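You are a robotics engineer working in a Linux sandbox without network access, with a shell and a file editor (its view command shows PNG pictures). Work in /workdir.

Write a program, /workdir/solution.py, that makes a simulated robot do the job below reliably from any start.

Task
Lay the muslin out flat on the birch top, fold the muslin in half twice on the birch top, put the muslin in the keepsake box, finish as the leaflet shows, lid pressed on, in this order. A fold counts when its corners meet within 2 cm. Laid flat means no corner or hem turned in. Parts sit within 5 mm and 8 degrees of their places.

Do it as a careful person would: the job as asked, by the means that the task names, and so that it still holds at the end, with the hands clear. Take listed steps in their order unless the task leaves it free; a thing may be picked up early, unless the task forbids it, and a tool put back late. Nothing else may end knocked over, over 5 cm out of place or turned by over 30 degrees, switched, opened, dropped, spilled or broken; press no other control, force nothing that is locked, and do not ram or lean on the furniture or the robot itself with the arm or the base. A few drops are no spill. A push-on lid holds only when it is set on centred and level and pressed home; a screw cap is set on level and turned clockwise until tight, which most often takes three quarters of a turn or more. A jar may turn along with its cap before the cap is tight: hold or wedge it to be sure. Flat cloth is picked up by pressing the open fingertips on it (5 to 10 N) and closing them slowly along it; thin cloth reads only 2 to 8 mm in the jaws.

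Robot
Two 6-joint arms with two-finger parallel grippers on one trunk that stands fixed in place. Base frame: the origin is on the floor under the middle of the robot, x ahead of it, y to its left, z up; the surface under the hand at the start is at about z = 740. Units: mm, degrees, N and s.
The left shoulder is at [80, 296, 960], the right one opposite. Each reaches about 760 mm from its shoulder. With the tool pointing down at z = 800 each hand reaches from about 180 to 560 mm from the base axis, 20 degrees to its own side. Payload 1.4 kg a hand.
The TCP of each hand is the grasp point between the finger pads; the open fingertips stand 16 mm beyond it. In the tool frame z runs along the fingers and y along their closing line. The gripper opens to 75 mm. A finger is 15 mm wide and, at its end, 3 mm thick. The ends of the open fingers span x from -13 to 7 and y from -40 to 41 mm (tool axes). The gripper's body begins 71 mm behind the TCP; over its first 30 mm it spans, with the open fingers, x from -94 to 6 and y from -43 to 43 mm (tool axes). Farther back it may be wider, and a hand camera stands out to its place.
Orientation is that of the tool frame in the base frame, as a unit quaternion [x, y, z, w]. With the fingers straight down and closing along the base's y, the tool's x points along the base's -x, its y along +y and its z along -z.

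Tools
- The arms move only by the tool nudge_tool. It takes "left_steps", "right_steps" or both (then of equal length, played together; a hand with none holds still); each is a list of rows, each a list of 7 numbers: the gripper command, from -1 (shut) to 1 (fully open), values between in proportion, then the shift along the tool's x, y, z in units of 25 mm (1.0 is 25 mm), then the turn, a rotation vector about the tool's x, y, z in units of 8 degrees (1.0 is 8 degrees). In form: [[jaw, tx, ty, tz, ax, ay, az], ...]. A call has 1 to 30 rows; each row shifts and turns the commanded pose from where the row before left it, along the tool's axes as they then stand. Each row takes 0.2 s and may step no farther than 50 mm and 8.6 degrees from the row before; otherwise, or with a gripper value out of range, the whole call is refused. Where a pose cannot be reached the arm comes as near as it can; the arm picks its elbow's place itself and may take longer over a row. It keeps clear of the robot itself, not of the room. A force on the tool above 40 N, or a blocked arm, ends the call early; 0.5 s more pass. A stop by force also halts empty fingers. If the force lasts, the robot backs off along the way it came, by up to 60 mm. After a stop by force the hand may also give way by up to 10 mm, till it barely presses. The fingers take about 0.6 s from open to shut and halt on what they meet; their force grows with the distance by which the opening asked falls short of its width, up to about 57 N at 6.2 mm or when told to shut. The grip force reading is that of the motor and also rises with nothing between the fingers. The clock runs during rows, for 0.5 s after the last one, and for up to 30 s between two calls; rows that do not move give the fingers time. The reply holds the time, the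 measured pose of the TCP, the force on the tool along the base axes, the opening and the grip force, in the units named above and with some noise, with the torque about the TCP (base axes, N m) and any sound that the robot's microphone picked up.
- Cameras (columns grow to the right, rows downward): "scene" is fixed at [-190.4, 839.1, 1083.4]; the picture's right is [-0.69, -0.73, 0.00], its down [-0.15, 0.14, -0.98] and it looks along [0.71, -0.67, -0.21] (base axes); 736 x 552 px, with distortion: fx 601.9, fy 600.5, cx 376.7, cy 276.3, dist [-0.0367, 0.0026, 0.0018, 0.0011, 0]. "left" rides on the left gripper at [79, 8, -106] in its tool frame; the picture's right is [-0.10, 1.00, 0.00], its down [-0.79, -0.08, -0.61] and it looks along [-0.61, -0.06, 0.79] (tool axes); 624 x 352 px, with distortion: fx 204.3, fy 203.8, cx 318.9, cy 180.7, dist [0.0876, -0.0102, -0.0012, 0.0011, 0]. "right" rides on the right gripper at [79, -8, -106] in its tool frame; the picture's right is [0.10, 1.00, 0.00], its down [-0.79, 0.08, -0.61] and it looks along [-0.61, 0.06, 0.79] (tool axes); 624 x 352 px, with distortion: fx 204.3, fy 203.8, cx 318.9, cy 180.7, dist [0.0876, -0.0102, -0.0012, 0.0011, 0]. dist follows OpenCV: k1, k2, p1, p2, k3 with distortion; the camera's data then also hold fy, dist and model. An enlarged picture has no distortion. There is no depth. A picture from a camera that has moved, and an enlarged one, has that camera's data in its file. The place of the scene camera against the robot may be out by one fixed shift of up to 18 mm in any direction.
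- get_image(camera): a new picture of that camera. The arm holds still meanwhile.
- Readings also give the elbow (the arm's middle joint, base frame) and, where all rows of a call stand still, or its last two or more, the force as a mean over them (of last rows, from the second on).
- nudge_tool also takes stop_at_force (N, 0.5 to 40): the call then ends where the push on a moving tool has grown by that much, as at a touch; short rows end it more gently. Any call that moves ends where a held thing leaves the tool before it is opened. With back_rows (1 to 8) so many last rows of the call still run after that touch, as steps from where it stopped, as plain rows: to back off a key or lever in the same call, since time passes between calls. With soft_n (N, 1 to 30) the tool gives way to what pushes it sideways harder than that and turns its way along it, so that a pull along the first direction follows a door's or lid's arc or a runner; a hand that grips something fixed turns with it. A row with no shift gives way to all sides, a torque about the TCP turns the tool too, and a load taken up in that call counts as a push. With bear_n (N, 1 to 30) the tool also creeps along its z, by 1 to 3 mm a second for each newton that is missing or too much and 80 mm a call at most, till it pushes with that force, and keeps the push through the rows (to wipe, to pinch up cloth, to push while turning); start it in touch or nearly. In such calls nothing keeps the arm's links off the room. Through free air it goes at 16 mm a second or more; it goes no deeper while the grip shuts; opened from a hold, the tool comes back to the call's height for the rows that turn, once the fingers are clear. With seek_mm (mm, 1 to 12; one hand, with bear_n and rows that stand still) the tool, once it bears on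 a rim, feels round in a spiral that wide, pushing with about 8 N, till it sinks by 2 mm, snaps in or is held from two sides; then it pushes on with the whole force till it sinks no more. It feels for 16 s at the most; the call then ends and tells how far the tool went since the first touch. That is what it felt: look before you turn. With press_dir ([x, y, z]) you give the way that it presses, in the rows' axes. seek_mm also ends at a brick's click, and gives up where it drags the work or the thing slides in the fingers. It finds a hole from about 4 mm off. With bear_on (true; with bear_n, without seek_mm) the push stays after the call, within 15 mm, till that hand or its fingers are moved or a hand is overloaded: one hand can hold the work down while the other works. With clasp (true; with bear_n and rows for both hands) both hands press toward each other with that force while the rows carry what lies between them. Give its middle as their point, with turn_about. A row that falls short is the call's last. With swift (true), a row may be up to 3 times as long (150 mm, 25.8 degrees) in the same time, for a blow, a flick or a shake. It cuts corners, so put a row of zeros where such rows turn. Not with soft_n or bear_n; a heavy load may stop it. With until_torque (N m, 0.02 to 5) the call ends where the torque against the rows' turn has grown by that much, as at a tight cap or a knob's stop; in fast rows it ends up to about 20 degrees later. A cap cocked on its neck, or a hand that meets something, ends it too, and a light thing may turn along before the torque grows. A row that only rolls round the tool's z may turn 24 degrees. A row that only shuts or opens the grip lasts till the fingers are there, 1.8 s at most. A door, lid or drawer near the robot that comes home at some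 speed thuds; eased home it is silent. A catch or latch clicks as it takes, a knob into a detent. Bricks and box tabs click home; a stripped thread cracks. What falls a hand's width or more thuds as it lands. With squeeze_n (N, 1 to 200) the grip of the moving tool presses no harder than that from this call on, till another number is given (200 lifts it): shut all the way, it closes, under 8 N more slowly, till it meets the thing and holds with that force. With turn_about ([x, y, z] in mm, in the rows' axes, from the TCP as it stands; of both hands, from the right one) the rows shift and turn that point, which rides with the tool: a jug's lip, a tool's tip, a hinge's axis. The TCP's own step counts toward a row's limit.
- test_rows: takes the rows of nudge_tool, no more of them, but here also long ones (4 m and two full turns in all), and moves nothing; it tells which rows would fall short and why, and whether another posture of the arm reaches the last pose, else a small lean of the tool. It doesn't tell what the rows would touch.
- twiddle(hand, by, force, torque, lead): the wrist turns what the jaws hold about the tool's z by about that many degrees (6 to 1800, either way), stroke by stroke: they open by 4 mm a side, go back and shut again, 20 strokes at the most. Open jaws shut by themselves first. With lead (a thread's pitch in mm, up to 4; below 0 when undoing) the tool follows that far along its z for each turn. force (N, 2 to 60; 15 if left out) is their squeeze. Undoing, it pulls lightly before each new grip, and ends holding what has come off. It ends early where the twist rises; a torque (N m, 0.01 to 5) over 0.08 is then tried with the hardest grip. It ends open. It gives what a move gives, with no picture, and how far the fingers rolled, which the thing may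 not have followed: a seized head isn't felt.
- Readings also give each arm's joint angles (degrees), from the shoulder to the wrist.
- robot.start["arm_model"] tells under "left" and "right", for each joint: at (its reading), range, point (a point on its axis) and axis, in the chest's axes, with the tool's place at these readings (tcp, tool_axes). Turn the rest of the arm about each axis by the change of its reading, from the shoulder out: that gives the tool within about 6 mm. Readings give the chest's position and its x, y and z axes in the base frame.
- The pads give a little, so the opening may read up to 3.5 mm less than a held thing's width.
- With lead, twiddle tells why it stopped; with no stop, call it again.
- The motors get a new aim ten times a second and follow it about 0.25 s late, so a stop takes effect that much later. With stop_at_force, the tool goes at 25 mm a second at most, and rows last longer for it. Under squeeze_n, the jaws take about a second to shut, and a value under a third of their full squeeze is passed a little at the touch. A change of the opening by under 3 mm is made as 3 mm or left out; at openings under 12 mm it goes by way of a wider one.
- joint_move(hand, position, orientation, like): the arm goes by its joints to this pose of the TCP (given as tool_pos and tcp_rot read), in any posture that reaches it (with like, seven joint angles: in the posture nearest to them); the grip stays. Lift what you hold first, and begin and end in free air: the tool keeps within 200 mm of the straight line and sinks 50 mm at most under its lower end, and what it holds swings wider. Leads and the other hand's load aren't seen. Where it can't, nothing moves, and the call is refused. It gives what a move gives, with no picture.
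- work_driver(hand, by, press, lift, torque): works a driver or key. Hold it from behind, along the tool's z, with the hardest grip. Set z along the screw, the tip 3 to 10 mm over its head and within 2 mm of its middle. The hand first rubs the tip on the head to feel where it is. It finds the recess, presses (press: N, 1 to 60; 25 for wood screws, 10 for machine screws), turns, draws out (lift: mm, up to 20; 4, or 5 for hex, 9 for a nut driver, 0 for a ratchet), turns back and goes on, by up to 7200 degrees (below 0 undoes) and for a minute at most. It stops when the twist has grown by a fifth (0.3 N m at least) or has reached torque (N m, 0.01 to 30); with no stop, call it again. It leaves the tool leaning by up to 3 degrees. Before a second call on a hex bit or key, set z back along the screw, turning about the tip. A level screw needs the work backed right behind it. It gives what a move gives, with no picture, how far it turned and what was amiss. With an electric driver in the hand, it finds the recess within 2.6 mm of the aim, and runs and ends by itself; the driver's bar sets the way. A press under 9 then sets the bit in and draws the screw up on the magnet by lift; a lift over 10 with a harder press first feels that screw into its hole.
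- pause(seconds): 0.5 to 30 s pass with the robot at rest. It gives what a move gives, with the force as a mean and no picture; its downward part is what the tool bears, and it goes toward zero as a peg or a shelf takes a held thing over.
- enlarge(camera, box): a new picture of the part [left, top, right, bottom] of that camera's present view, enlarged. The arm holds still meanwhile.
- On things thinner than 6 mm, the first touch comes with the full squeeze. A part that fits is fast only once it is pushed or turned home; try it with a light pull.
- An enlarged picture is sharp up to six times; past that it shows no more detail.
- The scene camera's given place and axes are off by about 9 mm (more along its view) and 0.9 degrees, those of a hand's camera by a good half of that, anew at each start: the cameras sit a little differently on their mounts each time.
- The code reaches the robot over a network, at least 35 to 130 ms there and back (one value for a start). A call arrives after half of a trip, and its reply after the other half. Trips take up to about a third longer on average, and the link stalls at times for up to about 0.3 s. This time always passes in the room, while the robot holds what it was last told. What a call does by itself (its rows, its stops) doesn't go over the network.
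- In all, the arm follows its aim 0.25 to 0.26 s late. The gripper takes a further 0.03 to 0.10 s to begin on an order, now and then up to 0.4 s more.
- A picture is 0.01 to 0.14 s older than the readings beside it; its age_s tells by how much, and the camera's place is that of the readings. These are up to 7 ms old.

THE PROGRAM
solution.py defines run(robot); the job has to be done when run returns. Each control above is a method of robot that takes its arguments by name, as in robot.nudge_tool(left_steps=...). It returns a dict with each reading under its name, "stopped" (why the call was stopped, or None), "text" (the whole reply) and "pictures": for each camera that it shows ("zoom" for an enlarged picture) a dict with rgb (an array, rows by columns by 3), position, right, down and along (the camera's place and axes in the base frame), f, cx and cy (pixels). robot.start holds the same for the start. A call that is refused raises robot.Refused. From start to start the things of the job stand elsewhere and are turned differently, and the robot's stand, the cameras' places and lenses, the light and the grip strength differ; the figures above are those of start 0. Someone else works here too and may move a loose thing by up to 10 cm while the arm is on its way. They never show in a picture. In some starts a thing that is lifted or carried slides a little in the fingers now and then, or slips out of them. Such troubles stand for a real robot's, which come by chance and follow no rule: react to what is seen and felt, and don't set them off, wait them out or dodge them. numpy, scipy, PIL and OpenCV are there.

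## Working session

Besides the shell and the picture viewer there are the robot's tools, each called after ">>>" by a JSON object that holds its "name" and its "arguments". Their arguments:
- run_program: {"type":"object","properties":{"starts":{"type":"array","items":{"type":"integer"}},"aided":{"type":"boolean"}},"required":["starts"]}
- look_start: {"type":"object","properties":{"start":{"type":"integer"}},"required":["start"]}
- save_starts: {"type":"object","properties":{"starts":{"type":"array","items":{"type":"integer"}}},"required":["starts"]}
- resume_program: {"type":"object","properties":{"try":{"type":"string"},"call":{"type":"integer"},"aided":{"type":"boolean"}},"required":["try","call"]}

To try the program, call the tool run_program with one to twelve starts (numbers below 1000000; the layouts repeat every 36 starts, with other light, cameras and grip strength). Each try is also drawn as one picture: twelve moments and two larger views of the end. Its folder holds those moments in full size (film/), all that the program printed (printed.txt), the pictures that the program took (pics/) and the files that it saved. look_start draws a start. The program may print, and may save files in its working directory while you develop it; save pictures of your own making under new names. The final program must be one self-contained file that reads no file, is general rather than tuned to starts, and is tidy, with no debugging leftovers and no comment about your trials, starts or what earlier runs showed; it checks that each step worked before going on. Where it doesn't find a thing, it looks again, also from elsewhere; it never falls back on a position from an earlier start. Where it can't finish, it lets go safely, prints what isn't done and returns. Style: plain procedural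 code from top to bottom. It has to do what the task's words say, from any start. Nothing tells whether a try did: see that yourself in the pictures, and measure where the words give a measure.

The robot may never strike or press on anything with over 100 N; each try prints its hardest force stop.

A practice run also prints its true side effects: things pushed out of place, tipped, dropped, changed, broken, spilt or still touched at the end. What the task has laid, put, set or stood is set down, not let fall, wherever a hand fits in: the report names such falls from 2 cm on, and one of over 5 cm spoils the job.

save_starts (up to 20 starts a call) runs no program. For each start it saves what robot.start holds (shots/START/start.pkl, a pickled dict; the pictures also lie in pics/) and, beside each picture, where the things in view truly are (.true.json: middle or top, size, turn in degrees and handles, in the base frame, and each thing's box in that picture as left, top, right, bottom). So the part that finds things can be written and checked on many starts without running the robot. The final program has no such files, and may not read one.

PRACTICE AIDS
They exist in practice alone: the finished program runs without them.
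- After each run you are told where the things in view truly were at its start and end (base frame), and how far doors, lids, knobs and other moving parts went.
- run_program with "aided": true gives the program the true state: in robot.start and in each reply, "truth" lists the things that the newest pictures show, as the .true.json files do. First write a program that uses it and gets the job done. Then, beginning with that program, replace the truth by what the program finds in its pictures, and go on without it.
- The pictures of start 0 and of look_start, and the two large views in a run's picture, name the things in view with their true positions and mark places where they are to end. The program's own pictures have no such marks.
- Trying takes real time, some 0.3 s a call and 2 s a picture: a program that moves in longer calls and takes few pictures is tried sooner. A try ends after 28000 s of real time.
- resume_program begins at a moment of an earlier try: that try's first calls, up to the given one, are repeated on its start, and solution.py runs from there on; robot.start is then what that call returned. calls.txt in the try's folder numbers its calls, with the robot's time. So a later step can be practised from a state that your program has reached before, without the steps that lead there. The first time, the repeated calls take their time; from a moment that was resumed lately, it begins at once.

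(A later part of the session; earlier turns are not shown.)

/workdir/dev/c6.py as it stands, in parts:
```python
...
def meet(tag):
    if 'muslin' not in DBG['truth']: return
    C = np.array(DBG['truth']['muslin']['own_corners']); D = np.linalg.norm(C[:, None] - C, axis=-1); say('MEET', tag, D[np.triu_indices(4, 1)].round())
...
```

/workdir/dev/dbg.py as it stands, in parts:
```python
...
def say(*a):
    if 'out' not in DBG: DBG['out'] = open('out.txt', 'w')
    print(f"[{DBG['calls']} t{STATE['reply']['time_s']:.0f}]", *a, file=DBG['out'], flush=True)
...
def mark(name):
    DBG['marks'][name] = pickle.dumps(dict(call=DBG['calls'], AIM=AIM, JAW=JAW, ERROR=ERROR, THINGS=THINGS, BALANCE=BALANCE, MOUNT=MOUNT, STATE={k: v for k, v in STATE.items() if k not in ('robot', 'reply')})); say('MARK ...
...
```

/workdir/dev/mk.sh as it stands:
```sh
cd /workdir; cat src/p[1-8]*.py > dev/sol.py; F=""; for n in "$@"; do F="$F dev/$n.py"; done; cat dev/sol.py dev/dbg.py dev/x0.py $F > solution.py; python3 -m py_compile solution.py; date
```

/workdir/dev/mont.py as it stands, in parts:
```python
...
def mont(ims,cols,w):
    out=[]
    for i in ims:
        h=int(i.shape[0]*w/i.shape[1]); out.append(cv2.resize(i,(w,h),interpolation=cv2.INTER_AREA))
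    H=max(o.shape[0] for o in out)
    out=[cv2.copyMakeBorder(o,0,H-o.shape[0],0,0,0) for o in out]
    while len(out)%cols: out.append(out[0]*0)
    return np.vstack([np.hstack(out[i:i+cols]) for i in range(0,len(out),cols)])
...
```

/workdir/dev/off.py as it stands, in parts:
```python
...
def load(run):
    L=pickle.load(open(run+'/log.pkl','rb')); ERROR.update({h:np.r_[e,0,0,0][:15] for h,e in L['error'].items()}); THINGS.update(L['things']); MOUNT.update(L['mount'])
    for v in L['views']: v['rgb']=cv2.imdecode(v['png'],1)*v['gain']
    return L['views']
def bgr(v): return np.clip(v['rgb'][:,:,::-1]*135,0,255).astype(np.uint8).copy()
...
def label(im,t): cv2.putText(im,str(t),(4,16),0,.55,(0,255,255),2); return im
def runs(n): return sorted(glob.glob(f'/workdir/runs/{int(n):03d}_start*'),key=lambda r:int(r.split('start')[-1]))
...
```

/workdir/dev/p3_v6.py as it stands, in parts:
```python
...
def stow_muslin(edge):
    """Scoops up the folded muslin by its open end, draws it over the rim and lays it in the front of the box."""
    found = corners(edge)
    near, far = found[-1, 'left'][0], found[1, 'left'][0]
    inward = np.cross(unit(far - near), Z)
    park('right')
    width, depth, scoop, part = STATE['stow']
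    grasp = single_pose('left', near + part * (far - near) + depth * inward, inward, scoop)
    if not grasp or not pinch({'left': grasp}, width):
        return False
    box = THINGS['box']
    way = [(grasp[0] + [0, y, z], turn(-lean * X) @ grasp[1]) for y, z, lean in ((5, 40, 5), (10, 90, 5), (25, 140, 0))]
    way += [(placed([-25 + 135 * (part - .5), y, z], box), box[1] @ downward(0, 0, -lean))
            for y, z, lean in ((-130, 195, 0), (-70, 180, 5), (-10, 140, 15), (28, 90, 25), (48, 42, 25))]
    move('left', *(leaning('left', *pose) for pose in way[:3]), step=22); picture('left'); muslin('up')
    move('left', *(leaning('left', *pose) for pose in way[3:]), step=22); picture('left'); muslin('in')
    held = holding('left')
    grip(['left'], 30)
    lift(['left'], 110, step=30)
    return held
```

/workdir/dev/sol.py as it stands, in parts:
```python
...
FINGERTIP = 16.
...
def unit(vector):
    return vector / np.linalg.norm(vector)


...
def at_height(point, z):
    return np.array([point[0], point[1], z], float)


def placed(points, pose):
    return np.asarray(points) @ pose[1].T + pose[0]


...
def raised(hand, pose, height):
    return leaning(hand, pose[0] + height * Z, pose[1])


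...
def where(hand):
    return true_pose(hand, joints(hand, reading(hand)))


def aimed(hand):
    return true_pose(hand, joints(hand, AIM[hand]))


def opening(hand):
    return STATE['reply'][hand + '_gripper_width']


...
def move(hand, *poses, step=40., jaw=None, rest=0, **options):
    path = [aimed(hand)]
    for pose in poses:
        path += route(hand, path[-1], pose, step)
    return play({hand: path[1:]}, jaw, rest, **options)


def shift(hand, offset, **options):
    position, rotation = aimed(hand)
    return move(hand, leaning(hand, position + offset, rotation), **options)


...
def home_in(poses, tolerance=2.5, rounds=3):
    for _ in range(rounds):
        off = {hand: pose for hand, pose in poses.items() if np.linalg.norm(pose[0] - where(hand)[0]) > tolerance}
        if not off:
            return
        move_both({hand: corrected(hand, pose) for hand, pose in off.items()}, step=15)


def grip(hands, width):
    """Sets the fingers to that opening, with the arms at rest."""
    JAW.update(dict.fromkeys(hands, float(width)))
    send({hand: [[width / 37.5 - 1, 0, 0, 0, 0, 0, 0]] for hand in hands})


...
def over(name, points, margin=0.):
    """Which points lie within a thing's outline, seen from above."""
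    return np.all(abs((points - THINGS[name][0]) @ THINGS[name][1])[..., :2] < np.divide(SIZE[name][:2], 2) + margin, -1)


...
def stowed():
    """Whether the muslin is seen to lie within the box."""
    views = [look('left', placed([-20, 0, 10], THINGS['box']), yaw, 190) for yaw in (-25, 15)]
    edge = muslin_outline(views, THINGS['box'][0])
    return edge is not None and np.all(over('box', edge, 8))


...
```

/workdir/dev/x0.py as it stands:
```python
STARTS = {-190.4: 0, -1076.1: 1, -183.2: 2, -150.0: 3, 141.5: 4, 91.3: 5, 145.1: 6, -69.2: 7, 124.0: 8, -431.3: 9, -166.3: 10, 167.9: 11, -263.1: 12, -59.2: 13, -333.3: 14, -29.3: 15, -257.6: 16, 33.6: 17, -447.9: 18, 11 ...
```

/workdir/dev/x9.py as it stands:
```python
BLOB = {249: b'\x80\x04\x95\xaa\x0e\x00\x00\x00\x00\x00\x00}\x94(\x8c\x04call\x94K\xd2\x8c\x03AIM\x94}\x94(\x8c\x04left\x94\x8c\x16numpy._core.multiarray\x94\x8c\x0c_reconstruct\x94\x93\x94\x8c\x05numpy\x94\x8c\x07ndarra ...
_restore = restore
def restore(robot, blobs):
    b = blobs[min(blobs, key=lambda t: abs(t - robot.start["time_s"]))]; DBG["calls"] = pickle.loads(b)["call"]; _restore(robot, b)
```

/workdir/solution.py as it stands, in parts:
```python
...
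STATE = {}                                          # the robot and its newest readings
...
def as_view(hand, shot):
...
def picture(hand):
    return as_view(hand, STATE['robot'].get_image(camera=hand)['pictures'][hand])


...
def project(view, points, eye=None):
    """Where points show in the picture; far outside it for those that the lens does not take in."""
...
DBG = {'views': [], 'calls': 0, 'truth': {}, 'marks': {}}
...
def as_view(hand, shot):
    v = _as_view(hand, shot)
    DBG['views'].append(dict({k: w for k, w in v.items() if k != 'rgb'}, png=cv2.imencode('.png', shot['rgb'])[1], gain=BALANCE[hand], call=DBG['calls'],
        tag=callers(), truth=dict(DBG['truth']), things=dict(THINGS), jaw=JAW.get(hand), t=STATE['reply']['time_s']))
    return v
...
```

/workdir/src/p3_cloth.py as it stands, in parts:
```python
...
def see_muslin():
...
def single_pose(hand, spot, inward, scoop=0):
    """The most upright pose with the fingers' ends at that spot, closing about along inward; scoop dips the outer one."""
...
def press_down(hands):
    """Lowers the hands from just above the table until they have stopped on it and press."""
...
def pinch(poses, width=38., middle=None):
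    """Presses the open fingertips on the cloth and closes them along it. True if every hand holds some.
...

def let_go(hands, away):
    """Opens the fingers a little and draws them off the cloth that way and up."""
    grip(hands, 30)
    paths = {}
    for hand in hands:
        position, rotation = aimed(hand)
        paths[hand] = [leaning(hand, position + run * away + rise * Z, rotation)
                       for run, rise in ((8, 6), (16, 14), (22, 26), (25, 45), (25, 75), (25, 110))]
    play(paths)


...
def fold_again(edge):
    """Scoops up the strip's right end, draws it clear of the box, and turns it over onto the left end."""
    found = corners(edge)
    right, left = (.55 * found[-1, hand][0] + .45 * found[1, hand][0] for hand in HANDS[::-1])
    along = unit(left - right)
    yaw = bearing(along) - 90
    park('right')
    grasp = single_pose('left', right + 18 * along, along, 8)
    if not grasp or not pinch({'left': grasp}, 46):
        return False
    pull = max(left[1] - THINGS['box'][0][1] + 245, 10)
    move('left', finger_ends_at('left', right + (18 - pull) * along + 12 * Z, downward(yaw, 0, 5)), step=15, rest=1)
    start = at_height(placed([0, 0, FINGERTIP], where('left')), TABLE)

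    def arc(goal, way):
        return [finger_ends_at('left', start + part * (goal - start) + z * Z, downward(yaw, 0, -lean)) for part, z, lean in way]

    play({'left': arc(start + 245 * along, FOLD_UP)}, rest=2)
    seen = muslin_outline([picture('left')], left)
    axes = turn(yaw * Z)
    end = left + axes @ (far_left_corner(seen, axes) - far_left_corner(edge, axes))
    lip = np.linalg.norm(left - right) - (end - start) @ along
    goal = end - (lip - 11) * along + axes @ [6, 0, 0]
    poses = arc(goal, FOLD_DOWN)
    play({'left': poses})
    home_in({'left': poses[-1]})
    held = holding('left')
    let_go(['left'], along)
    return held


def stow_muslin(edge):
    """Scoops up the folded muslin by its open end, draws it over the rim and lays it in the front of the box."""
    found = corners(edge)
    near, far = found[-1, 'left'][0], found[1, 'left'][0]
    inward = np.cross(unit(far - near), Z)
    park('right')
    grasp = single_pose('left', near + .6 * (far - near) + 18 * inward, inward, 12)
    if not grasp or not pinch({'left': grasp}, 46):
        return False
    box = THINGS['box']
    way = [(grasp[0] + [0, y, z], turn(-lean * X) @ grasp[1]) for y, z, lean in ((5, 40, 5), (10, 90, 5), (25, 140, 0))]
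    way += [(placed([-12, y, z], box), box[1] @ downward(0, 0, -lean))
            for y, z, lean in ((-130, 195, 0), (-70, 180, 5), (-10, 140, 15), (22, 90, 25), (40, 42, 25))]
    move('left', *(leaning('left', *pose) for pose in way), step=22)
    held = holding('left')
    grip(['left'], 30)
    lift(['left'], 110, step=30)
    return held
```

>>> {"name": "resume_program", "arguments": {"try": "075_start2", "call": 210, "aided": true}}

```text
start 2: the program ran to its end; ended at 261 s after 9 calls; force stops 0; side effects: muslin is still touched; picture: runs/077_start2/film.png
truly, at the start (base frame, mm): muslin middle [455.0, 46.0, 760.0], its own corners [[371.0, 82.0, 749.0], [409.0, -1.0, 741.0], [529.0, 8.0, 742.0], [467.0, 124.0, 741.0]], 22% lying open; birch top top [536.0, -5.0, 740.0], turned -90.0 degrees; keepsake box inside top [375.0, 315.0, 744.0], turned -90.0 degrees; little tray middle [561.0, -171.0, 756.0], turned -114.0 degrees; tooth tin middle [568.0, -422.0, 756.0], turned 80.0 degrees; toy brick middle [460.0, -394.0, 758.0], turned -90.0 degrees; keepsake lid middle [348.0, -226.0, 769.0], turned 95.0 degrees; keepsake box middle [375.0, 315.0, 775.0], turned -90.0 degrees; lid board middle [440.0, -275.0, 743.0], turned -90.0 degrees
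truly, at the end (base frame, mm): muslin middle [367.0, 92.0, 743.0], its own corners [[438.0, 228.0, 747.0], [432.0, -45.0, 742.0], [416.0, -45.0, 742.0], [434.0, 227.0, 745.0]], 50% lying open; birch top top [536.0, -5.0, 740.0], turned -90.0 degrees; keepsake box inside top [377.0, 423.0, 744.0], turned -90.0 degrees; little tray middle [561.0, -171.0, 756.0], turned -114.0 degrees; tooth tin middle [568.0, -422.0, 756.0], turned 81.0 degrees; toy brick middle [460.0, -394.0, 758.0], turned -90.0 degrees; keepsake lid middle [313.0, -242.0, 768.0], turned 90.0 degrees; lid board middle [440.0, -275.0, 743.0], turned -90.0 degrees; pink baby t-shirt middle [741.0, 88.0, 770.0], its own corners (two of the hem, then the upper outer ends) [[681.0, 52.0, 742.0], [722.0, 73.0, 741.0], [817.0, 38.0, 744.0], [698.0, 179.0, 741.0]], the middle of its top edge [816.0, 132.0, 749.0], 24% lying open; leaflet middle [747.0, -266.0, 873.0], turned -89.0 degrees
truly, parts that move: room light switch slides from 0 (shut) to 4 (open) mm: -0 at the start, -0 to -0 on the way, -0 at the end
EXC NameError: name 'zoom_at' is not defined
```

>>> {"name": "resume_program", "arguments": {"try": "075_start2", "call": 210, "aided": true}}

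```text
start 2: the program ran to its end; ended at 262 s after 11 calls; force stops 0; side effects: muslin is still touched; picture: runs/078_start2/film.png
truly, at the start (base frame, mm): muslin middle [455.0, 46.0, 760.0], its own corners [[371.0, 82.0, 749.0], [409.0, -1.0, 741.0], [529.0, 8.0, 742.0], [467.0, 124.0, 741.0]], 22% lying open; birch top top [536.0, -5.0, 740.0], turned -90.0 degrees; keepsake box inside top [375.0, 315.0, 744.0], turned -90.0 degrees; little tray middle [561.0, -171.0, 756.0], turned -114.0 degrees; tooth tin middle [568.0, -422.0, 756.0], turned 80.0 degrees; toy brick middle [460.0, -394.0, 758.0], turned -90.0 degrees; keepsake lid middle [348.0, -226.0, 769.0], turned 95.0 degrees; keepsake box middle [375.0, 315.0, 775.0], turned -90.0 degrees; lid board middle [440.0, -275.0, 743.0], turned -90.0 degrees
truly, at the end (base frame, mm): muslin middle [367.0, 92.0, 743.0], its own corners [[438.0, 228.0, 747.0], [432.0, -45.0, 742.0], [416.0, -45.0, 742.0], [434.0, 227.0, 745.0]], 50% lying open; birch top top [536.0, -5.0, 740.0], turned -90.0 degrees; keepsake box inside top [377.0, 423.0, 744.0], turned -90.0 degrees; little tray middle [561.0, -171.0, 756.0], turned -114.0 degrees; tooth tin middle [568.0, -422.0, 756.0], turned 81.0 degrees; toy brick middle [460.0, -394.0, 758.0], turned -90.0 degrees; keepsake lid middle [313.0, -242.0, 768.0], turned 90.0 degrees; lid board middle [440.0, -275.0, 743.0], turned -90.0 degrees; pink baby t-shirt middle [741.0, 88.0, 770.0], its own corners (two of the hem, then the upper outer ends) [[681.0, 52.0, 742.0], [722.0, 73.0, 741.0], [817.0, 38.0, 744.0], [698.0, 179.0, 741.0]], the middle of its top edge [816.0, 132.0, 749.0], 24% lying open; leaflet middle [747.0,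 -266.0, 873.0], turned -89.0 degrees
truly, parts that move: room light switch slides from 0 (shut) to 4 (open) mm: -0 at the start, -0 to -0 on the way, -0 at the end
EXC NameError: name 'zoom_at' is not defined
```

>>> {"name": "resume_program", "arguments": {"try": "075_start2", "call": 210, "aided": true}}

```text
start 2: the program ran to its end; ended at 263 s after 12 calls; force stops 0; side effects: muslin is still touched; picture: runs/079_start2/film.png
truly, at the start (base frame, mm): muslin middle [455.0, 46.0, 760.0], its own corners [[371.0, 82.0, 749.0], [409.0, -1.0, 741.0], [529.0, 8.0, 742.0], [467.0, 124.0, 741.0]], 22% lying open; birch top top [536.0, -5.0, 740.0], turned -90.0 degrees; keepsake box inside top [375.0, 315.0, 744.0], turned -90.0 degrees; little tray middle [561.0, -171.0, 756.0], turned -114.0 degrees; tooth tin middle [568.0, -422.0, 756.0], turned 80.0 degrees; toy brick middle [460.0, -394.0, 758.0], turned -90.0 degrees; keepsake lid middle [348.0, -226.0, 769.0], turned 95.0 degrees; keepsake box middle [375.0, 315.0, 775.0], turned -90.0 degrees; lid board middle [440.0, -275.0, 743.0], turned -90.0 degrees
truly, at the end (base frame, mm): muslin middle [367.0, 92.0, 743.0], its own corners [[438.0, 228.0, 747.0], [432.0, -45.0, 742.0], [416.0, -45.0, 742.0], [434.0, 227.0, 745.0]], 50% lying open; birch top top [536.0, -5.0, 740.0], turned -90.0 degrees; keepsake box inside top [377.0, 423.0, 744.0], turned -90.0 degrees; little tray middle [561.0, -171.0, 756.0], turned -114.0 degrees; tooth tin middle [568.0, -422.0, 756.0], turned 81.0 degrees; toy brick middle [460.0, -394.0, 758.0], turned -90.0 degrees; keepsake lid middle [313.0, -242.0, 768.0], turned 90.0 degrees; lid board middle [440.0, -275.0, 743.0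], turned -90.0 degrees; pink baby t-shirt middle [741.0, 88.0, 770.0], its own corners (two of the hem, then the upper outer ends) [[681.0, 52.0, 742.0], [722.0, 73.0, 741.0], [817.0, 38.0, 744.0], [698.0, 179.0, 741.0]], the middle of its top edge [816.0, 132.0, 749.0], 24% lying open; leaflet middle [747.0, -266.0, 873.0], turned -89.0 degrees
truly, parts that move: room light switch slides from 0 (shut) to 4 (open) mm: -0 at the start, -0 to -0 on the way, -0 at the end
EXC NameError: name 'zoom_at' is not defined
```

```bash
cd /workdir; cat > dev/chk.py <<'E'
import symtable,builtins,sys
src=open('/workdir/solution.py').read(); t=symtable.symtable(src,'s','exec')
G={s.get_name() for s in t.get_symbols() if s.is_assigned() or s.is_imported() or s.is_namespace()}|set(dir(builtins))
def walk(t,path):
    for s in t.get_symbols():
        if s.is_global() and s.is_referenced() and s.get_name() not in G: print('UNDEFINED',s.get_name(),path)
    for c in t.get_children(): walk(c,path+[c.get_name()])
walk(t,[])
import runpy; runpy.run_path('/workdir/solution.py')
E
sed -i 's/python3 -m py_compile solution.py/python3 dev/chk.py/' dev/mk.sh
cat > dev/x3.py <<'E'
def variant(options):
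    import os
    for i in range(len(options)):
        try: os.mkdir(f'/workdir/dev/q/{i}'); return options[i]
        except FileExistsError: pass
    return options[0]
def zoom_at(hand, p, half=40):
    v = picture(hand); u = project(v, np.array(p, float)); b = np.clip([u[0] - half, u[1] - half * .56, u[0] + half, u[1] + half * .56], 0, [623, 351, 623, 351])
    as_view(hand, STATE['robot'].enlarge(camera=hand, box=[int(x) for x in b])['pictures']['zoom']); DBG['views'][-1]['zoom'] = 1; del DBG['views'][-2]
E
cat > dev/x1.py <<'E'
def T(name): return np.array(DBG['truth'][name]['centre'])
E
cat > dev/vz2.py <<'E'
from off import *
# vz2.py RUN,RUN,.. N [a:b]  zoomed pictures
ims=[]; N=int(sys.argv[2]); a,b=map(int,(sys.argv[3] if len(sys.argv)>3 else '0:99').split(':'))
for n in sys.argv[1].split(','):
    for r in ([f'../runs/{n}'] if 'start' in n else runs(n)):
        Zs=[v for v in load(r) if v.get('zoom')][a:b]
        ims+=[label(cv2.resize(bgr(v),(480,270)),f"{r[-12:].split('/')[-1]} {v['call']}") for v in Zs]
cv2.imwrite('a.png',mont(ims,N,min(624,1440//N)))
E
rm -rf dev/q; mkdir dev/q; chmod 777 dev/q; bash dev/mk.sh x1 x3 c5 c6 c7 x9 e51; grep -h 'variant\|down' runs/07[6-9]_start2/out.txt | grep outer\\\|variant
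```

```text
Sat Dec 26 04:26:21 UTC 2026
[210 t249] variant (46, 5, 8, 0, 0)
[221 t263]      down outer -8.8 inner 37.0 w 45.8 z 2.6 aim-u 1.2 aim-z -20.0 slope 7.5
[210 t249] variant (46, 12, 3, 0, 1)
[219 t261]      down outer -11.7 inner 34.1 w 45.8 z 0.3 aim-u 0.4 aim-z -21.4 slope 2.7
[210 t249] variant (60, 15, 2, 0, 1)
[221 t262]      down outer -16.5 inner 43.5 w 60.0 z 0.5 aim-u -0.1 aim-z -18.9 slope 1.9
[210 t249] variant (46, 12, 3, 10, 1)
[222 t263]      down outer -14.2 inner 31.6 w 45.8 z 1.0 aim-u 0.1 aim-z -9.5 slope 2.7sed: -e expression #1, char 49: unknown option to 's'
```

```bash
cd /workdir; sed -i 's#python3 -m py_compile solution.py#python3 dev/chk.py#' dev/mk.sh; bash dev/mk.sh x1 x3 c5 c6 c7 x9 e51
```

```text
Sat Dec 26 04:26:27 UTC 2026
```

>>> {"name": "resume_program", "arguments": {"try": "075_start2", "call": 210, "aided": true}}

```text
start 2: the program ran to its end; ended at 279 s after 38 calls; force stops 0; side effects: muslin is still touched; picture: runs/080_start2/film.png
truly, at the start (base frame, mm): muslin middle [455.0, 46.0, 760.0], its own corners [[371.0, 82.0, 749.0], [409.0, -1.0, 741.0], [529.0, 8.0, 742.0], [467.0, 124.0, 741.0]], 22% lying open; birch top top [536.0, -5.0, 740.0], turned -90.0 degrees; keepsake box inside top [375.0, 315.0, 744.0], turned -90.0 degrees; little tray middle [561.0, -171.0, 756.0], turned -114.0 degrees; tooth tin middle [568.0, -422.0, 756.0], turned 80.0 degrees; toy brick middle [460.0, -394.0, 758.0], turned -90.0 degrees; keepsake lid middle [348.0, -226.0, 769.0], turned 95.0 degrees; keepsake box middle [375.0, 315.0, 775.0], turned -90.0 degrees; lid board middle [440.0, -275.0, 743.0], turned -90.0 degrees
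truly, at the end (base frame, mm): muslin middle [370.0, 99.0, 758.0], its own corners [[438.0, 228.0, 747.0], [421.0, 45.0, 863.0], [414.0, -45.0, 752.0], [434.0, 227.0, 745.0]], 44% lying open; birch top top [536.0, -5.0, 740.0], turned -90.0 degrees; keepsake box inside top [377.0, 423.0, 744.0], turned -90.0 degrees; little tray middle [561.0, -171.0, 756.0], turned -114.0 degrees; tooth tin middle [568.0, -422.0, 756.0], turned 81.0 degrees; toy brick middle [460.0, -394.0, 758.0], turned -90.0 degrees; keepsake lid middle [313.0, -242.0, 768.0], turned 90.0 degrees; lid board middle [440.0, -275.0, 743.0], turned -90.0 degrees; pink baby t-shirt middle [741.0, 88.0, 770.0], its own corners (two of the hem, then the upper outer ends) [[681.0, 52.0, 742.0], [722.0, 73.0, 741.0], [817.0, 38.0, 744.0], [698.0, 179.0, 741.0]], the middle of its top edge [816.0, 132.0, 749.0], 24% lying open; keepsake box middle [377.0, 423.0, 775.0], turned -90.0 degrees
truly, parts that move: room light switch slides from 0 (shut) to 4 (open) mm: -0 at the start, -0 to -0 on the way, -0 at the end
```

>>> {"name": "resume_program", "arguments": {"try": "075_start2", "call": 210, "aided": true}}

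```text
start 2: the program ran to its end; ended at 276 s after 36 calls; force stops 0; side effects: muslin is still touched; picture: runs/081_start2/film.png
truly, at the start (base frame, mm): muslin middle [455.0, 46.0, 760.0], its own corners [[371.0, 82.0, 749.0], [409.0, -1.0, 741.0], [529.0, 8.0, 742.0], [467.0, 124.0, 741.0]], 22% lying open; birch top top [536.0, -5.0, 740.0], turned -90.0 degrees; keepsake box inside top [375.0, 315.0, 744.0], turned -90.0 degrees; little tray middle [561.0, -171.0, 756.0], turned -114.0 degrees; tooth tin middle [568.0, -422.0, 756.0], turned 80.0 degrees; toy brick middle [460.0, -394.0, 758.0], turned -90.0 degrees; keepsake lid middle [348.0, -226.0, 769.0], turned 95.0 degrees; keepsake box middle [375.0, 315.0, 775.0], turned -90.0 degrees; lid board middle [440.0, -275.0, 743.0], turned -90.0 degrees
truly, at the end (base frame, mm): muslin middle [367.0, 108.0, 778.0], its own corners [[438.0, 223.0, 747.0], [416.0, 16.0, 860.0], [402.0, 31.0, 855.0], [434.0, 222.0, 745.0]], 36% lying open; birch top top [536.0, -5.0, 740.0], turned -90.0 degrees; keepsake box inside top [377.0, 423.0, 744.0], turned -90.0 degrees; little tray middle [561.0, -171.0, 756.0], turned -114.0 degrees; tooth tin middle [568.0, -422.0, 756.0], turned 81.0 degrees; toy brick middle [460.0, -394.0, 758.0], turned -90.0 degrees; keepsake lid middle [313.0, -242.0, 768.0], turned 90.0 degrees; lid board middle [440.0, -275.0, 743.0], turned -90.0 degrees; pink baby t-shirt middle [741.0, 88.0, 770.0], its own corners (two of the hem, then the upper outer ends) [[681.0, 52.0, 742.0], [722.0, 73.0, 741.0], [817.0, 38.0, 744.0], [698.0, 179.0, 741.0]], the middle of its top edge [816.0, 132.0, 749.0], 24% lying open; keepsake box middle [377.0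, 423.0, 775.0], turned -90.0 degrees
truly, parts that move: room light switch slides from 0 (shut) to 4 (open) mm: -0 at the start, -0 to -0 on the way, -0 at the end
```

>>> {"name": "resume_program", "arguments": {"try": "075_start2", "call": 210, "aided": true}}

```text
start 2: the program ran to its end; ended at 274 s after 38 calls; force stops 0; side effects: muslin is still touched; picture: runs/082_start2/film.png
truly, at the start (base frame, mm): muslin middle [455.0, 46.0, 760.0], its own corners [[371.0, 82.0, 749.0], [409.0, -1.0, 741.0], [529.0, 8.0, 742.0], [467.0, 124.0, 741.0]], 22% lying open; birch top top [536.0, -5.0, 740.0], turned -90.0 degrees; keepsake box inside top [375.0, 315.0, 744.0], turned -90.0 degrees; little tray middle [561.0, -171.0, 756.0], turned -114.0 degrees; tooth tin middle [568.0, -422.0, 756.0], turned 80.0 degrees; toy brick middle [460.0, -394.0, 758.0], turned -90.0 degrees; keepsake lid middle [348.0, -226.0, 769.0], turned 95.0 degrees; keepsake box middle [375.0, 315.0, 775.0], turned -90.0 degrees; lid board middle [440.0, -275.0, 743.0], turned -90.0 degrees
truly, at the end (base frame, mm): muslin middle [371.0, 99.0, 768.0], its own corners [[438.0, 219.0, 747.0], [421.0, 20.0, 858.0], [415.0, -49.0, 744.0], [433.0, 218.0, 745.0]], 40% lying open; birch top top [536.0, -5.0, 740.0], turned -90.0 degrees; keepsake box inside top [377.0, 423.0, 744.0], turned -90.0 degrees; little tray middle [561.0, -171.0, 756.0], turned -114.0 degrees; tooth tin middle [568.0, -422.0, 756.0], turned 81.0 degrees; toy brick middle [460.0, -394.0, 758.0], turned -90.0 degrees; keepsake lid middle [313.0, -242.0, 768.0], turned 90.0 degrees; lid board middle [440.0, -275.0, 743.0], turned -90.0 degrees; pink baby t-shirt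 middle [741.0, 88.0, 770.0], its own corners (two of the hem, then the upper outer ends) [[681.0, 52.0, 742.0], [722.0, 73.0, 741.0], [817.0, 38.0, 744.0], [698.0, 179.0, 741.0]], the middle of its top edge [816.0, 132.0, 749.0], 24% lying open; keepsake box middle [377.0, 423.0, 775.0], turned -90.0 degrees
truly, parts that move: room light switch slides from 0 (shut) to 4 (open) mm: -0 at the start, -0 to -0 on the way, -0 at the end
```

>>> {"name": "resume_program", "arguments": {"try": "075_start2", "call": 210, "aided": true}}

```text
start 2: the program ran to its end; ended at 279 s after 39 calls; force stops 0; side effects: muslin is still touched; picture: runs/083_start2/film.png
truly, at the start (base frame, mm): muslin middle [455.0, 46.0, 760.0], its own corners [[371.0, 82.0, 749.0], [409.0, -1.0, 741.0], [529.0, 8.0, 742.0], [467.0, 124.0, 741.0]], 22% lying open; birch top top [536.0, -5.0, 740.0], turned -90.0 degrees; keepsake box inside top [375.0, 315.0, 744.0], turned -90.0 degrees; little tray middle [561.0, -171.0, 756.0], turned -114.0 degrees; tooth tin middle [568.0, -422.0, 756.0], turned 80.0 degrees; toy brick middle [460.0, -394.0, 758.0], turned -90.0 degrees; keepsake lid middle [348.0, -226.0, 769.0], turned 95.0 degrees; keepsake box middle [375.0, 315.0, 775.0], turned -90.0 degrees; lid board middle [440.0, -275.0, 743.0], turned -90.0 degrees
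truly, at the end (base frame, mm): muslin middle [363.0, 109.0, 780.0], its own corners [[439.0, 221.0, 747.0], [412.0, 11.0, 863.0], [397.0, 25.0, 850.0], [435.0, 220.0, 745.0]], 37% lying open; birch top top [536.0, -5.0, 740.0], turned -90.0 degrees; keepsake box inside top [377.0, 423.0, 744.0], turned -90.0 degrees; little tray middle [561.0, -171.0, 756.0], turned -114.0 degrees; tooth tin middle [568.0, -422.0, 756.0], turned 81.0 degrees; toy brick middle [460.0, -394.0, 758.0], turned -90.0 degrees; keepsake lid middle [313.0, -242.0, 768.0], turned 90.0 degrees; lid board middle [440.0, -275.0, 743.0], turned -90.0 degrees; pink baby t-shirt middle [741.0, 88.0, 770.0], its own corners (two of the hem, then the upper outer ends) [[681.0, 52.0, 742.0], [722.0, 73.0, 741.0], [817.0, 38.0, 744.0], [698.0, 179.0, 741.0]], the middle of its top edge [816.0, 132.0, 749.0], 24% lying open; keepsake box middle [377.0, 423.0, 775.0], turned -90.0 degrees
truly, parts that move: room light switch slides from 0 (shut) to 4 (open) mm: -0 at the start, -0 to -0 on the way, -0 at the end
```

```bash
cd /workdir/dev; for r in 080 081 082 083; do grep -h 'variant\|outer\|!!' ../runs/${r}_start2/out.txt | cut -d']' -f2-; done; python3 vz2.py 80,81,82,83 5 2:7
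```

```text
 variant (46, 5, 8, 0, 0)
      down outer -7.4 inner 38.4 w 45.8 z 2.5 aim-u 0.7 aim-z -21.7 slope 7.4
      close outer -5.7 inner 32.0 w 37.7 z 2.1 aim-u 3.0 aim-z -21.3 slope 7.2
      close outer -2.8 inner 25.6 w 28.4 z 1.3 aim-u 4.7 aim-z -20.5 slope 6.7
      close outer 0.4 inner 18.7 w 18.3 z 0.8 aim-u 6.4 aim-z -20.0 slope 6.3
      close outer 3.3 inner 14.9 w 11.6 z 0.5 aim-u 6.8 aim-z -19.7 slope 6.2
      shut outer 6.6 inner 10.7 w 4.1 z 3.0 aim-u 7.3 aim-z -22.2 slope 6.0
      up outer 9.1 inner 10.8 w 1.7 z 13.5 aim-u -0.8 aim-z -3.6 slope 7.5
 variant (46, 12, 3, 0, 1)
      down outer -12.1 inner 33.7 w 45.8 z 0.3 aim-u 0.8 aim-z -21.7 slope 2.8
      close outer -9.3 inner 27.8 w 37.1 z -0.0 aim-u 6.5 aim-z -21.4 slope 2.1
      close outer -2.8 inner 26.5 w 29.3 z 0.4 aim-u 13.8 aim-z -21.9 slope 1.3
      close outer 8.3 inner 27.1 w 18.8 z 0.7 aim-u 19.3 aim-z -22.2 slope -0.1
      close outer 20.9 inner 31.3 w 10.4 z 0.5 aim-u 21.0 aim-z -22.0 slope -0.4
      shut outer 25.5 inner 28.4 w 2.9 z 0.4 aim-u 20.2 aim-z -21.9 slope -0.3
      up outer 27.8 inner 30.4 w 2.6 z 9.8 aim-u -1.3 aim-z -2.1 slope 2.9
 variant (60, 15, 2, 0, 1)
      down outer -16.6 inner 43.1 w 59.7 z 0.4 aim-u -0.2 aim-z -19.1 slope 1.7
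      close outer -11.0 inner 37.1 w 48.1 z 0.1 aim-u 5.9 aim-z -18.8 slope 1.1
      close outer -0.5 inner 35.5 w 36.0 z 0.9 aim-u 13.4 aim-z -19.6 slope -0.2
      close outer 13.9 inner 36.2 w 22.3 z 0.7 aim-u 19.4 aim-z -19.4 slope -1.2
      close outer 29.8 inner 41.7 w 11.9 z 0.6 aim-u 20.8 aim-z -19.3 slope -1.4
      shut outer 31.7 inner 40.7 w 9.0 z 0.7 aim-u 20.3 aim-z -19.4 slope -1.6
      up outer 33.7 inner 42.4 w 8.7 z 12.5 aim-u -1.0 aim-z -2.1 slope 1.4
 variant (46, 12, 3, 10, 1)
      down outer -14.6 inner 31.2 w 45.8 z 1.6 aim-u 0.4 aim-z -9.0 slope 2.5
      close outer -9.5 inner 27.6 w 37.1 z 1.1 aim-u 3.9 aim-z -8.5 slope 2.4
      close outer -3.2 inner 25.8 w 29.0 z 0.8 aim-u 9.4 aim-z -8.3 slope 2.0
      close outer 9.7 inner 30.6 w 20.9 z 1.2 aim-u 10.2 aim-z -8.7 slope 1.6
      close outer 19.7 inner 30.1 w 10.4 z 1.1 aim-u 10.7 aim-z -8.6 slope 1.6
      shut outer 25.8 inner 28.4 w 2.6 z 1.1 aim-u 8.6 aim-z -8.6 slope 1.8
      up outer 26.1 inner 28.7 w 2.6 z 12.5 aim-u -0.0 aim-z -0.8 slope 2.8
```

View /workdir/dev/a.png

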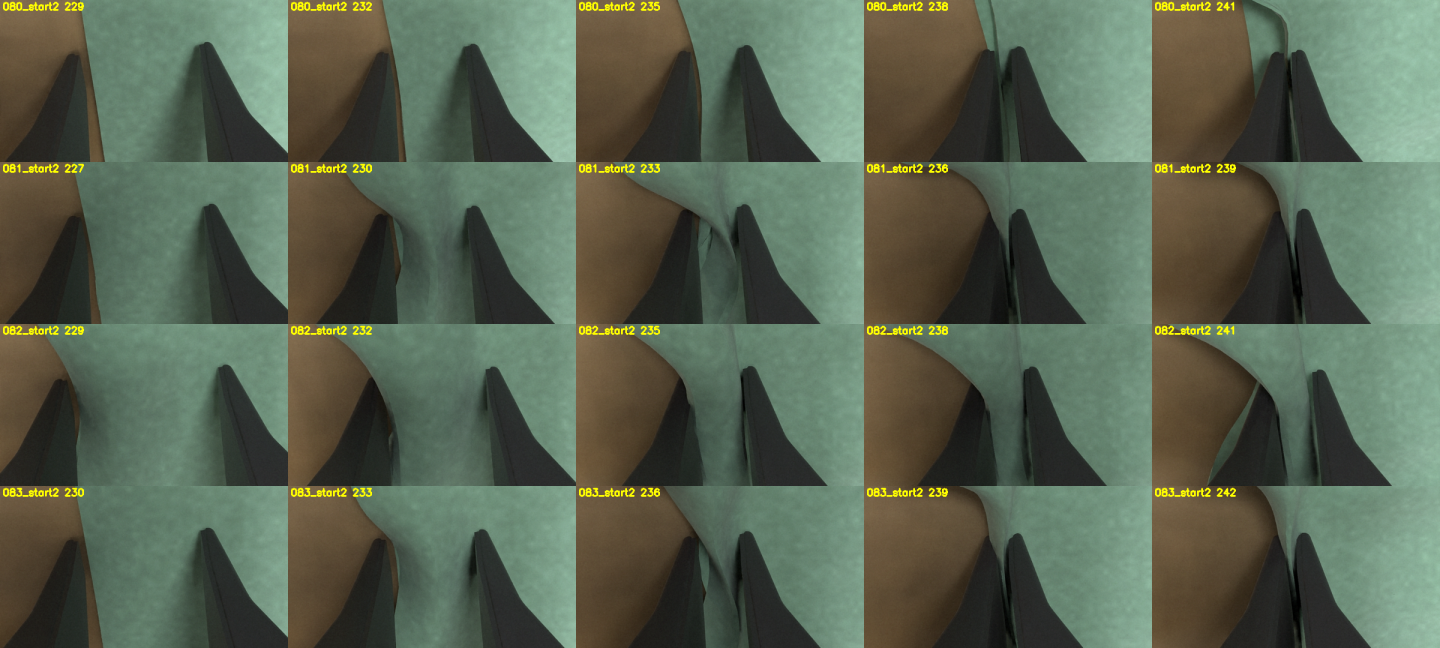

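```bash
cd /workdir
python3 - <<'E'
p='/workdir/src/p3_cloth.py'; s=open(p).read()
s=s.replace('''def let_go(hands, away):''','''def gather(hand, hem, inward, depth, layers):
    """Pins a pile of layers with one finger, that deep inside its hem, and sweeps the hem up with the other.

    True if the hand then holds all layers.
    """
    width = depth + 13
    pose = single_pose(hand, hem + (depth - width / 2) * inward, inward, STATE.get('roll', 1.5) + layers)
    if not pose:
        return False
    near, inward = (pose[0] + 14 * Z, pose[1]), unit(at_height(pose[1][:, 1] * np.sign(pose[1][:, 1] @ inward), 0))
    move(hand, raised(hand, pose, 100), jaw=width)
    move(hand, near, step=25)
    home_in({hand: near}, 1.5, 3)
    aim, sag = aimed(hand), aimed(hand)[0][2] - where(hand)[0][2]
    press_down([hand])
    shift(hand, (where(hand)[0][2] + sag - 9 - aimed(hand)[0][2]) * Z + 5 * inward, step=6)
    pin = where(hand)[0] @ inward + width / 2; note(hand, hem, inward, 'down')
    for width in np.linspace(width, 12, 6)[1:]:
        shift(hand, (pin - width / 2 - where(hand)[0] @ inward) * inward, jaw=width); note(hand, hem, inward, 'close')
    grip([hand], 0); note(hand, hem, inward, 'shut')
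    move(hand, (at_height(where(hand)[0], aim[0][2]), aim[1]), step=12); note(hand, hem, inward, 'up')
    return opening(hand) > .5


def let_go(hands, away):''')
s=s.replace('''    grasp = single_pose('left', right + 18 * along, along, 8)
    if not grasp or not pinch({'left': grasp}, 46):
        return False''','''    if not gather('left', right, along, STATE['depth'], 2):
        return False''')
s=s.replace("right + (18 - pull) * along + 12 * Z","right + (STATE['depth'] - pull) * along + 12 * Z")
s=s.replace("(.55 * found[-1, hand][0] + .45 * found[1, hand][0] for","((1 - STATE['part']) * found[-1, hand][0] + STATE['part'] * found[1, hand][0] for")
s=s.replace("(lip - 11) * along + axes @ [6, 0, 0]","(lip - STATE['extra']) * along + axes @ [STATE['ahead'], 0, 0]; say('   lip', round(lip), 'end', end, 'start', start)")
s=s.replace('''    grasp = single_pose('left', near + .6 * (far - near) + 18 * inward, inward, 12)
    if not grasp or not pinch({'left': grasp}, 46):
        return False
''','''    depth, part = STATE['stow']
    if not gather('left', near + part * (far - near), inward, depth, 4):
        return False
    grasp = aimed('left')
''')
s=s.replace("placed([-12, y, z], box)","placed([-25 + 135 * (part - .5), y, z], box)").replace("(22, 90, 25), (40, 42, 25)","(15, 90, 25), (30, 42, 25)")
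open(p,'w').write(s)
E
cat > dev/c7.py <<'E'
def ends_at(hand): return placed([0, 0, FINGERTIP], where(hand))
def closeup(hand, half=50): zoom_at(hand, ends_at(hand) + 8 * Z, half)
def note(hand, hem, u, t):
    c = (ends_at(hand) - hem) @ u; w = opening(hand); R = where(hand)[1]
    say('    ', t, 'outer %.1f inner %.1f w %.1f z %.1f aim-u %.1f aim-z %.1f slope %.1f' % (c - w / 2, c + w / 2, w, ends_at(hand)[2] - 740, (aimed(hand)[0] - where(hand)[0]) @ u, (aimed(hand)[0] - where(hand)[0])[2], np.degrees(np.arcsin((R[:, 1] * np.sign(R[:, 1] @ u))[2]))))
    if t in ('down', 'up') or t == 'close' and 20 < w < 29: closeup(hand, 70)
E
cat > dev/e52.py <<'E'
def main(robot):
    restore(robot, BLOB); STATE.update(depth=32, part=.47, extra=8, ahead=10, stow=(40, .65))
    views, edge = see_muslin(); meet('start')
    fold_again(edge); views, edge = see_muslin(); mark('twice')
    stow_muslin(edge); stowed()
E
bash dev/mk.sh x1 x3 c5 c6 c7 x9 e52
```

```text
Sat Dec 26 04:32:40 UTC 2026
```

>>> {"name": "resume_program", "arguments": {"try": "075_start2", "call": 210, "aided": true}}

```text
start 2: the program ran to its end; ended at 327 s after 61 calls; force stops 0; side effects: none; picture: runs/084_start2/film.png
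truly, at the start (base frame, mm): muslin middle [455.0, 46.0, 760.0], its own corners [[371.0, 82.0, 749.0], [409.0, -1.0, 741.0], [529.0, 8.0, 742.0], [467.0, 124.0, 741.0]], 22% lying open; birch top top [536.0, -5.0, 740.0], turned -90.0 degrees; keepsake box inside top [375.0, 315.0, 744.0], turned -90.0 degrees; little tray middle [561.0, -171.0, 756.0], turned -114.0 degrees; tooth tin middle [568.0, -422.0, 756.0], turned 80.0 degrees; toy brick middle [460.0, -394.0, 758.0], turned -90.0 degrees; keepsake lid middle [348.0, -226.0, 769.0], turned 95.0 degrees; keepsake box middle [375.0, 315.0, 775.0], turned -90.0 degrees; lid board middle [440.0, -275.0, 743.0], turned -90.0 degrees
truly, at the end (base frame, mm): muslin middle [365.0, 388.0, 751.0], its own corners [[414.0, 462.0, 746.0], [418.0, 490.0, 746.0], [462.0, 374.0, 745.0], [428.0, 370.0, 747.0]], 28% lying open; birch top top [536.0, -5.0, 740.0], turned -90.0 degrees; keepsake box inside top [377.0, 423.0, 744.0], turned -90.0 degrees; little tray middle [561.0, -171.0, 756.0], turned -114.0 degrees; tooth tin middle [568.0, -422.0, 756.0], turned 81.0 degrees; toy brick middle [460.0, -394.0, 758.0], turned -90.0 degrees; keepsake lid middle [313.0, -242.0, 768.0], turned 90.0 degrees; keepsake box middle [377.0, 423.0, 775.0], turned -90.0 degrees; lid board middle [440.0, -275.0, 743.0], turned -90.0 degrees; leaflet middle [749.0, 470.0, 873.0], turned -90.0 degrees
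truly, parts that move: room light switch slides from 0 (shut) to 4 (open) mm: -0 at the start, -0 to -0 on the way, -0 at the end
```

>>> {"name": "resume_program", "arguments": {"try": "075_start3", "call": 234, "aided": true}}

```text
start 3: the program ran to its end; ended at 356 s after 61 calls; force stops 0; side effects: none; picture: runs/085_start3/film.png
truly, at the start (base frame, mm): muslin middle [482.0, 32.0, 761.0], its own corners [[398.0, 53.0, 746.0], [441.0, -11.0, 741.0], [567.0, 3.0, 741.0], [490.0, 116.0, 741.0]], 23% lying open; birch top top [536.0, -5.0, 740.0], turned -90.0 degrees; keepsake box inside top [375.0, 315.0, 744.0], turned -90.0 degrees; little tray middle [563.0, -213.0, 756.0], turned -88.0 degrees; tooth tin middle [542.0, -375.0, 758.0], turned -169.0 degrees; toy brick middle [612.0, -378.0, 755.0], turned 0.0 degrees; keepsake lid middle [381.0, -191.0, 769.0], turned -14.0 degrees; room light switch middle [300.0, -483.0, 1150.0], slid to -0.0 (shut 0.0, open 4.0); keepsake box middle [375.0, 315.0, 775.0], turned -90.0 degrees; lid board middle [438.0, -248.0, 743.0], turned -88.0 degrees
truly, at the end (base frame, mm): muslin middle [354.0, 420.0, 756.0], its own corners [[374.0, 480.0, 758.0], [345.0, 400.0, 771.0], [413.0, 491.0, 745.0], [411.0, 457.0, 751.0]], 22% lying open; birch top top [536.0, -5.0, 740.0], turned -90.0 degrees; keepsake box inside top [378.0, 424.0, 744.0], turned -90.0 degrees; little tray middle [563.0, -213.0, 756.0], turned -88.0 degrees; tooth tin middle [542.0, -375.0, 758.0], turned -169.0 degrees; toy brick middle [612.0, -378.0, 755.0], turned 0.0 degrees; keepsake lid middle [311.0, -242.0, 769.0], turned 0.0 degrees; keepsake box middle [378.0, 424.0, 775.0], turned -90.0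 degrees; room light switch middle [300.0, -483.0, 1150.0], slid to -0.0 (shut 0.0, open 4.0); lid board middle [438.0, -248.0, 743.0], turned -88.0 degrees; leaflet middle [749.0, 470.0, 873.0], turned -90.0 degrees
truly, parts that move: room light switch slides from 0 (shut) to 4 (open) mm: -0 at the start, -0 to -0 on the way, -0 at the end; pink kit box left lid wing turns from 90 (shut) to 0 (open) degrees: 0 at the start, 0 to 0 on the way, 0 at the end; pink kit box lid turns from 90 (shut) to 0 (open) degrees: -0 at the start, -0 to -0 on the way, -0 at the end; pink kit box lid flap turns from 90 (shut) to 0 (open) degrees: 0 at the start, 0 to 0 on the way, 0 at the end
```

>>> {"name": "resume_program", "arguments": {"try": "075_start35", "call": 307, "aided": true}}

```text
start 35: the program ran to its end; ended at 433 s after 63 calls; force stops 0; side effects: none; picture: runs/086_start35/film.png
truly, at the start (base frame, mm): muslin middle [454.0, 30.0, 763.0], its own corners [[376.0, 71.0, 746.0], [406.0, -23.0, 741.0], [516.0, -47.0, 756.0], [452.0, 115.0, 752.0]], 20% lying open; birch top top [536.0, -5.0, 740.0], turned -90.0 degrees; keepsake box inside top [375.0, 315.0, 744.0], turned -90.0 degrees; little tray middle [566.0, -232.0, 756.0], turned -89.0 degrees; tooth tin middle [583.0, -402.0, 758.0], turned -150.0 degrees; toy brick middle [373.0, -413.0, 756.0], turned 175.0 degrees; keepsake lid middle [392.0, -242.0, 769.0], turned -89.0 degrees; room light switch middle [300.0, -483.0, 1150.0], slid to -0.0 (shut 0.0, open 4.0); keepsake box middle [375.0, 315.0, 775.0], turned -90.0 degrees; lid board middle [441.0, -266.0, 743.0], turned -89.0 degrees
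truly, at the end (base frame, mm): muslin middle [356.0, 426.0, 753.0], its own corners [[415.0, 456.0, 746.0], [405.0, 477.0, 763.0], [418.0, 479.0, 745.0], [417.0, 460.0, 746.0]], 20% lying open; birch top top [536.0, -5.0, 740.0], turned -90.0 degrees; keepsake box inside top [378.0, 422.0, 744.0], turned -90.0 degrees; little tray middle [566.0, -232.0, 756.0], turned -89.0 degrees; tooth tin middle [583.0, -403.0, 758.0], turned -150.0 degrees; toy brick middle [373.0, -413.0, 756.0], turned 175.0 degrees; keepsake lid middle [310.0, -241.0, 769.0], turned -90.0 degrees; keepsake box middle [378.0, 422.0, 775.0], turned -90.0 degrees; room light switch middle [300.0, -483.0, 1150.0], slid to -0.0 (shut 0.0, open 4.0); lid board middle [441.0, -266.0, 743.0], turned -89.0 degrees; leaflet middle [749.0, 470.0, 873.0], turned -90.0 degrees
truly, parts that move: room light switch slides from 0 (shut) to 4 (open) mm: -0 at the start, -0 to -0 on the way, -0 at the end; pink kit box lid flap turns from 90 (shut) to 0 (open) degrees: 0 at the start, 0 to 0 on the way, 0 at the end
```

>>> {"name": "resume_program", "arguments": {"try": "075_start1", "call": 253, "aided": true}}

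```text
start 1: the program ran to its end; ended at 396 s after 63 calls; force stops 1, the hardest at 40 N; side effects: none; picture: runs/087_start1/film.png
truly, at the start (base frame, mm): muslin middle [498.0, 35.0, 757.0], its own corners [[409.0, 68.0, 747.0], [444.0, -17.0, 741.0], [557.0, -56.0, 743.0], [523.0, 100.0, 742.0]], 26% lying open; birch top top [536.0, -5.0, 740.0], turned -90.0 degrees; keepsake box inside top [375.0, 315.0, 744.0], turned -90.0 degrees; little tray middle [573.0, -213.0, 756.0], turned -110.0 degrees; tooth tin middle [591.0, -372.0, 758.0], turned -119.0 degrees; toy brick middle [407.0, -381.0, 758.0], turned 104.0 degrees; keepsake lid middle [345.0, -224.0, 769.0], turned -7.0 degrees; keepsake box middle [375.0, 315.0, 775.0], turned -90.0 degrees; lid board middle [435.0, -260.0, 743.0], turned -91.0 degrees
truly, at the end (base frame, mm): muslin middle [367.0, 340.0, 766.0], its own corners [[446.0, 254.0, 742.0], [409.0, 436.0, 764.0], [406.0, 451.0, 763.0], [443.0, 251.0, 741.0]], 37% lying open; birch top top [536.0, -5.0, 740.0], turned -90.0 degrees; keepsake box inside top [376.0, 424.0, 744.0], turned -89.0 degrees; little tray middle [573.0, -213.0, 756.0], turned -110.0 degrees; tooth tin middle [591.0, -372.0, 758.0], turned -119.0 degrees; toy brick middle [407.0, -381.0, 758.0], turned 104.0 degrees; keepsake lid middle [313.0, -235.0, 769.0], turned 1.0 degrees; keepsake box middle [376.0, 424.0, 775.0], turned -89.0 degrees; lid board middle [435.0, -260.0, 743.0], turned -91.0 degrees; leaflet middle [749.0, 470.0, 873.0], turned -90.0 degrees
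truly, parts that move: pink kit box left back ear turns from 90 (shut) to 0 (open) degrees: 0 at the start, 0 to 0 on the way, 0 at the end; pink kit box left lid wing turns from 90 (shut) to 0 (open) degrees: 0 at the start, 0 to 0 on the way, 0 at the end; pink kit box left side turns from 90 (shut) to 0 (open) degrees: -0 at the start, -0 to -0 on the way, -0 at the end; pink kit box left front ear turns from 90 (shut) to 0 (open) degrees: -0 at the start, -0 to -0 on the way, -0 at the end; pink kit box front wall turns from 90 (shut) to 0 (open) degrees: -0 at the start, -0 to -0 on the way, -0 at the end; pink kit box wall top turns from 90 (shut) to 0 (open) degrees: -0 at the start, -0 to -0 on the way, -0 at the end; pink kit box inner wall turns from 90 (shut) to 0 (open) degrees: -0 at the start, -0 to -0 on the way, -0 at the end; pink kit box back wall turns from 90 (shut) to 0 (open) degrees: -0 at the start, -0 to -0 on the way, -0 at the end
```

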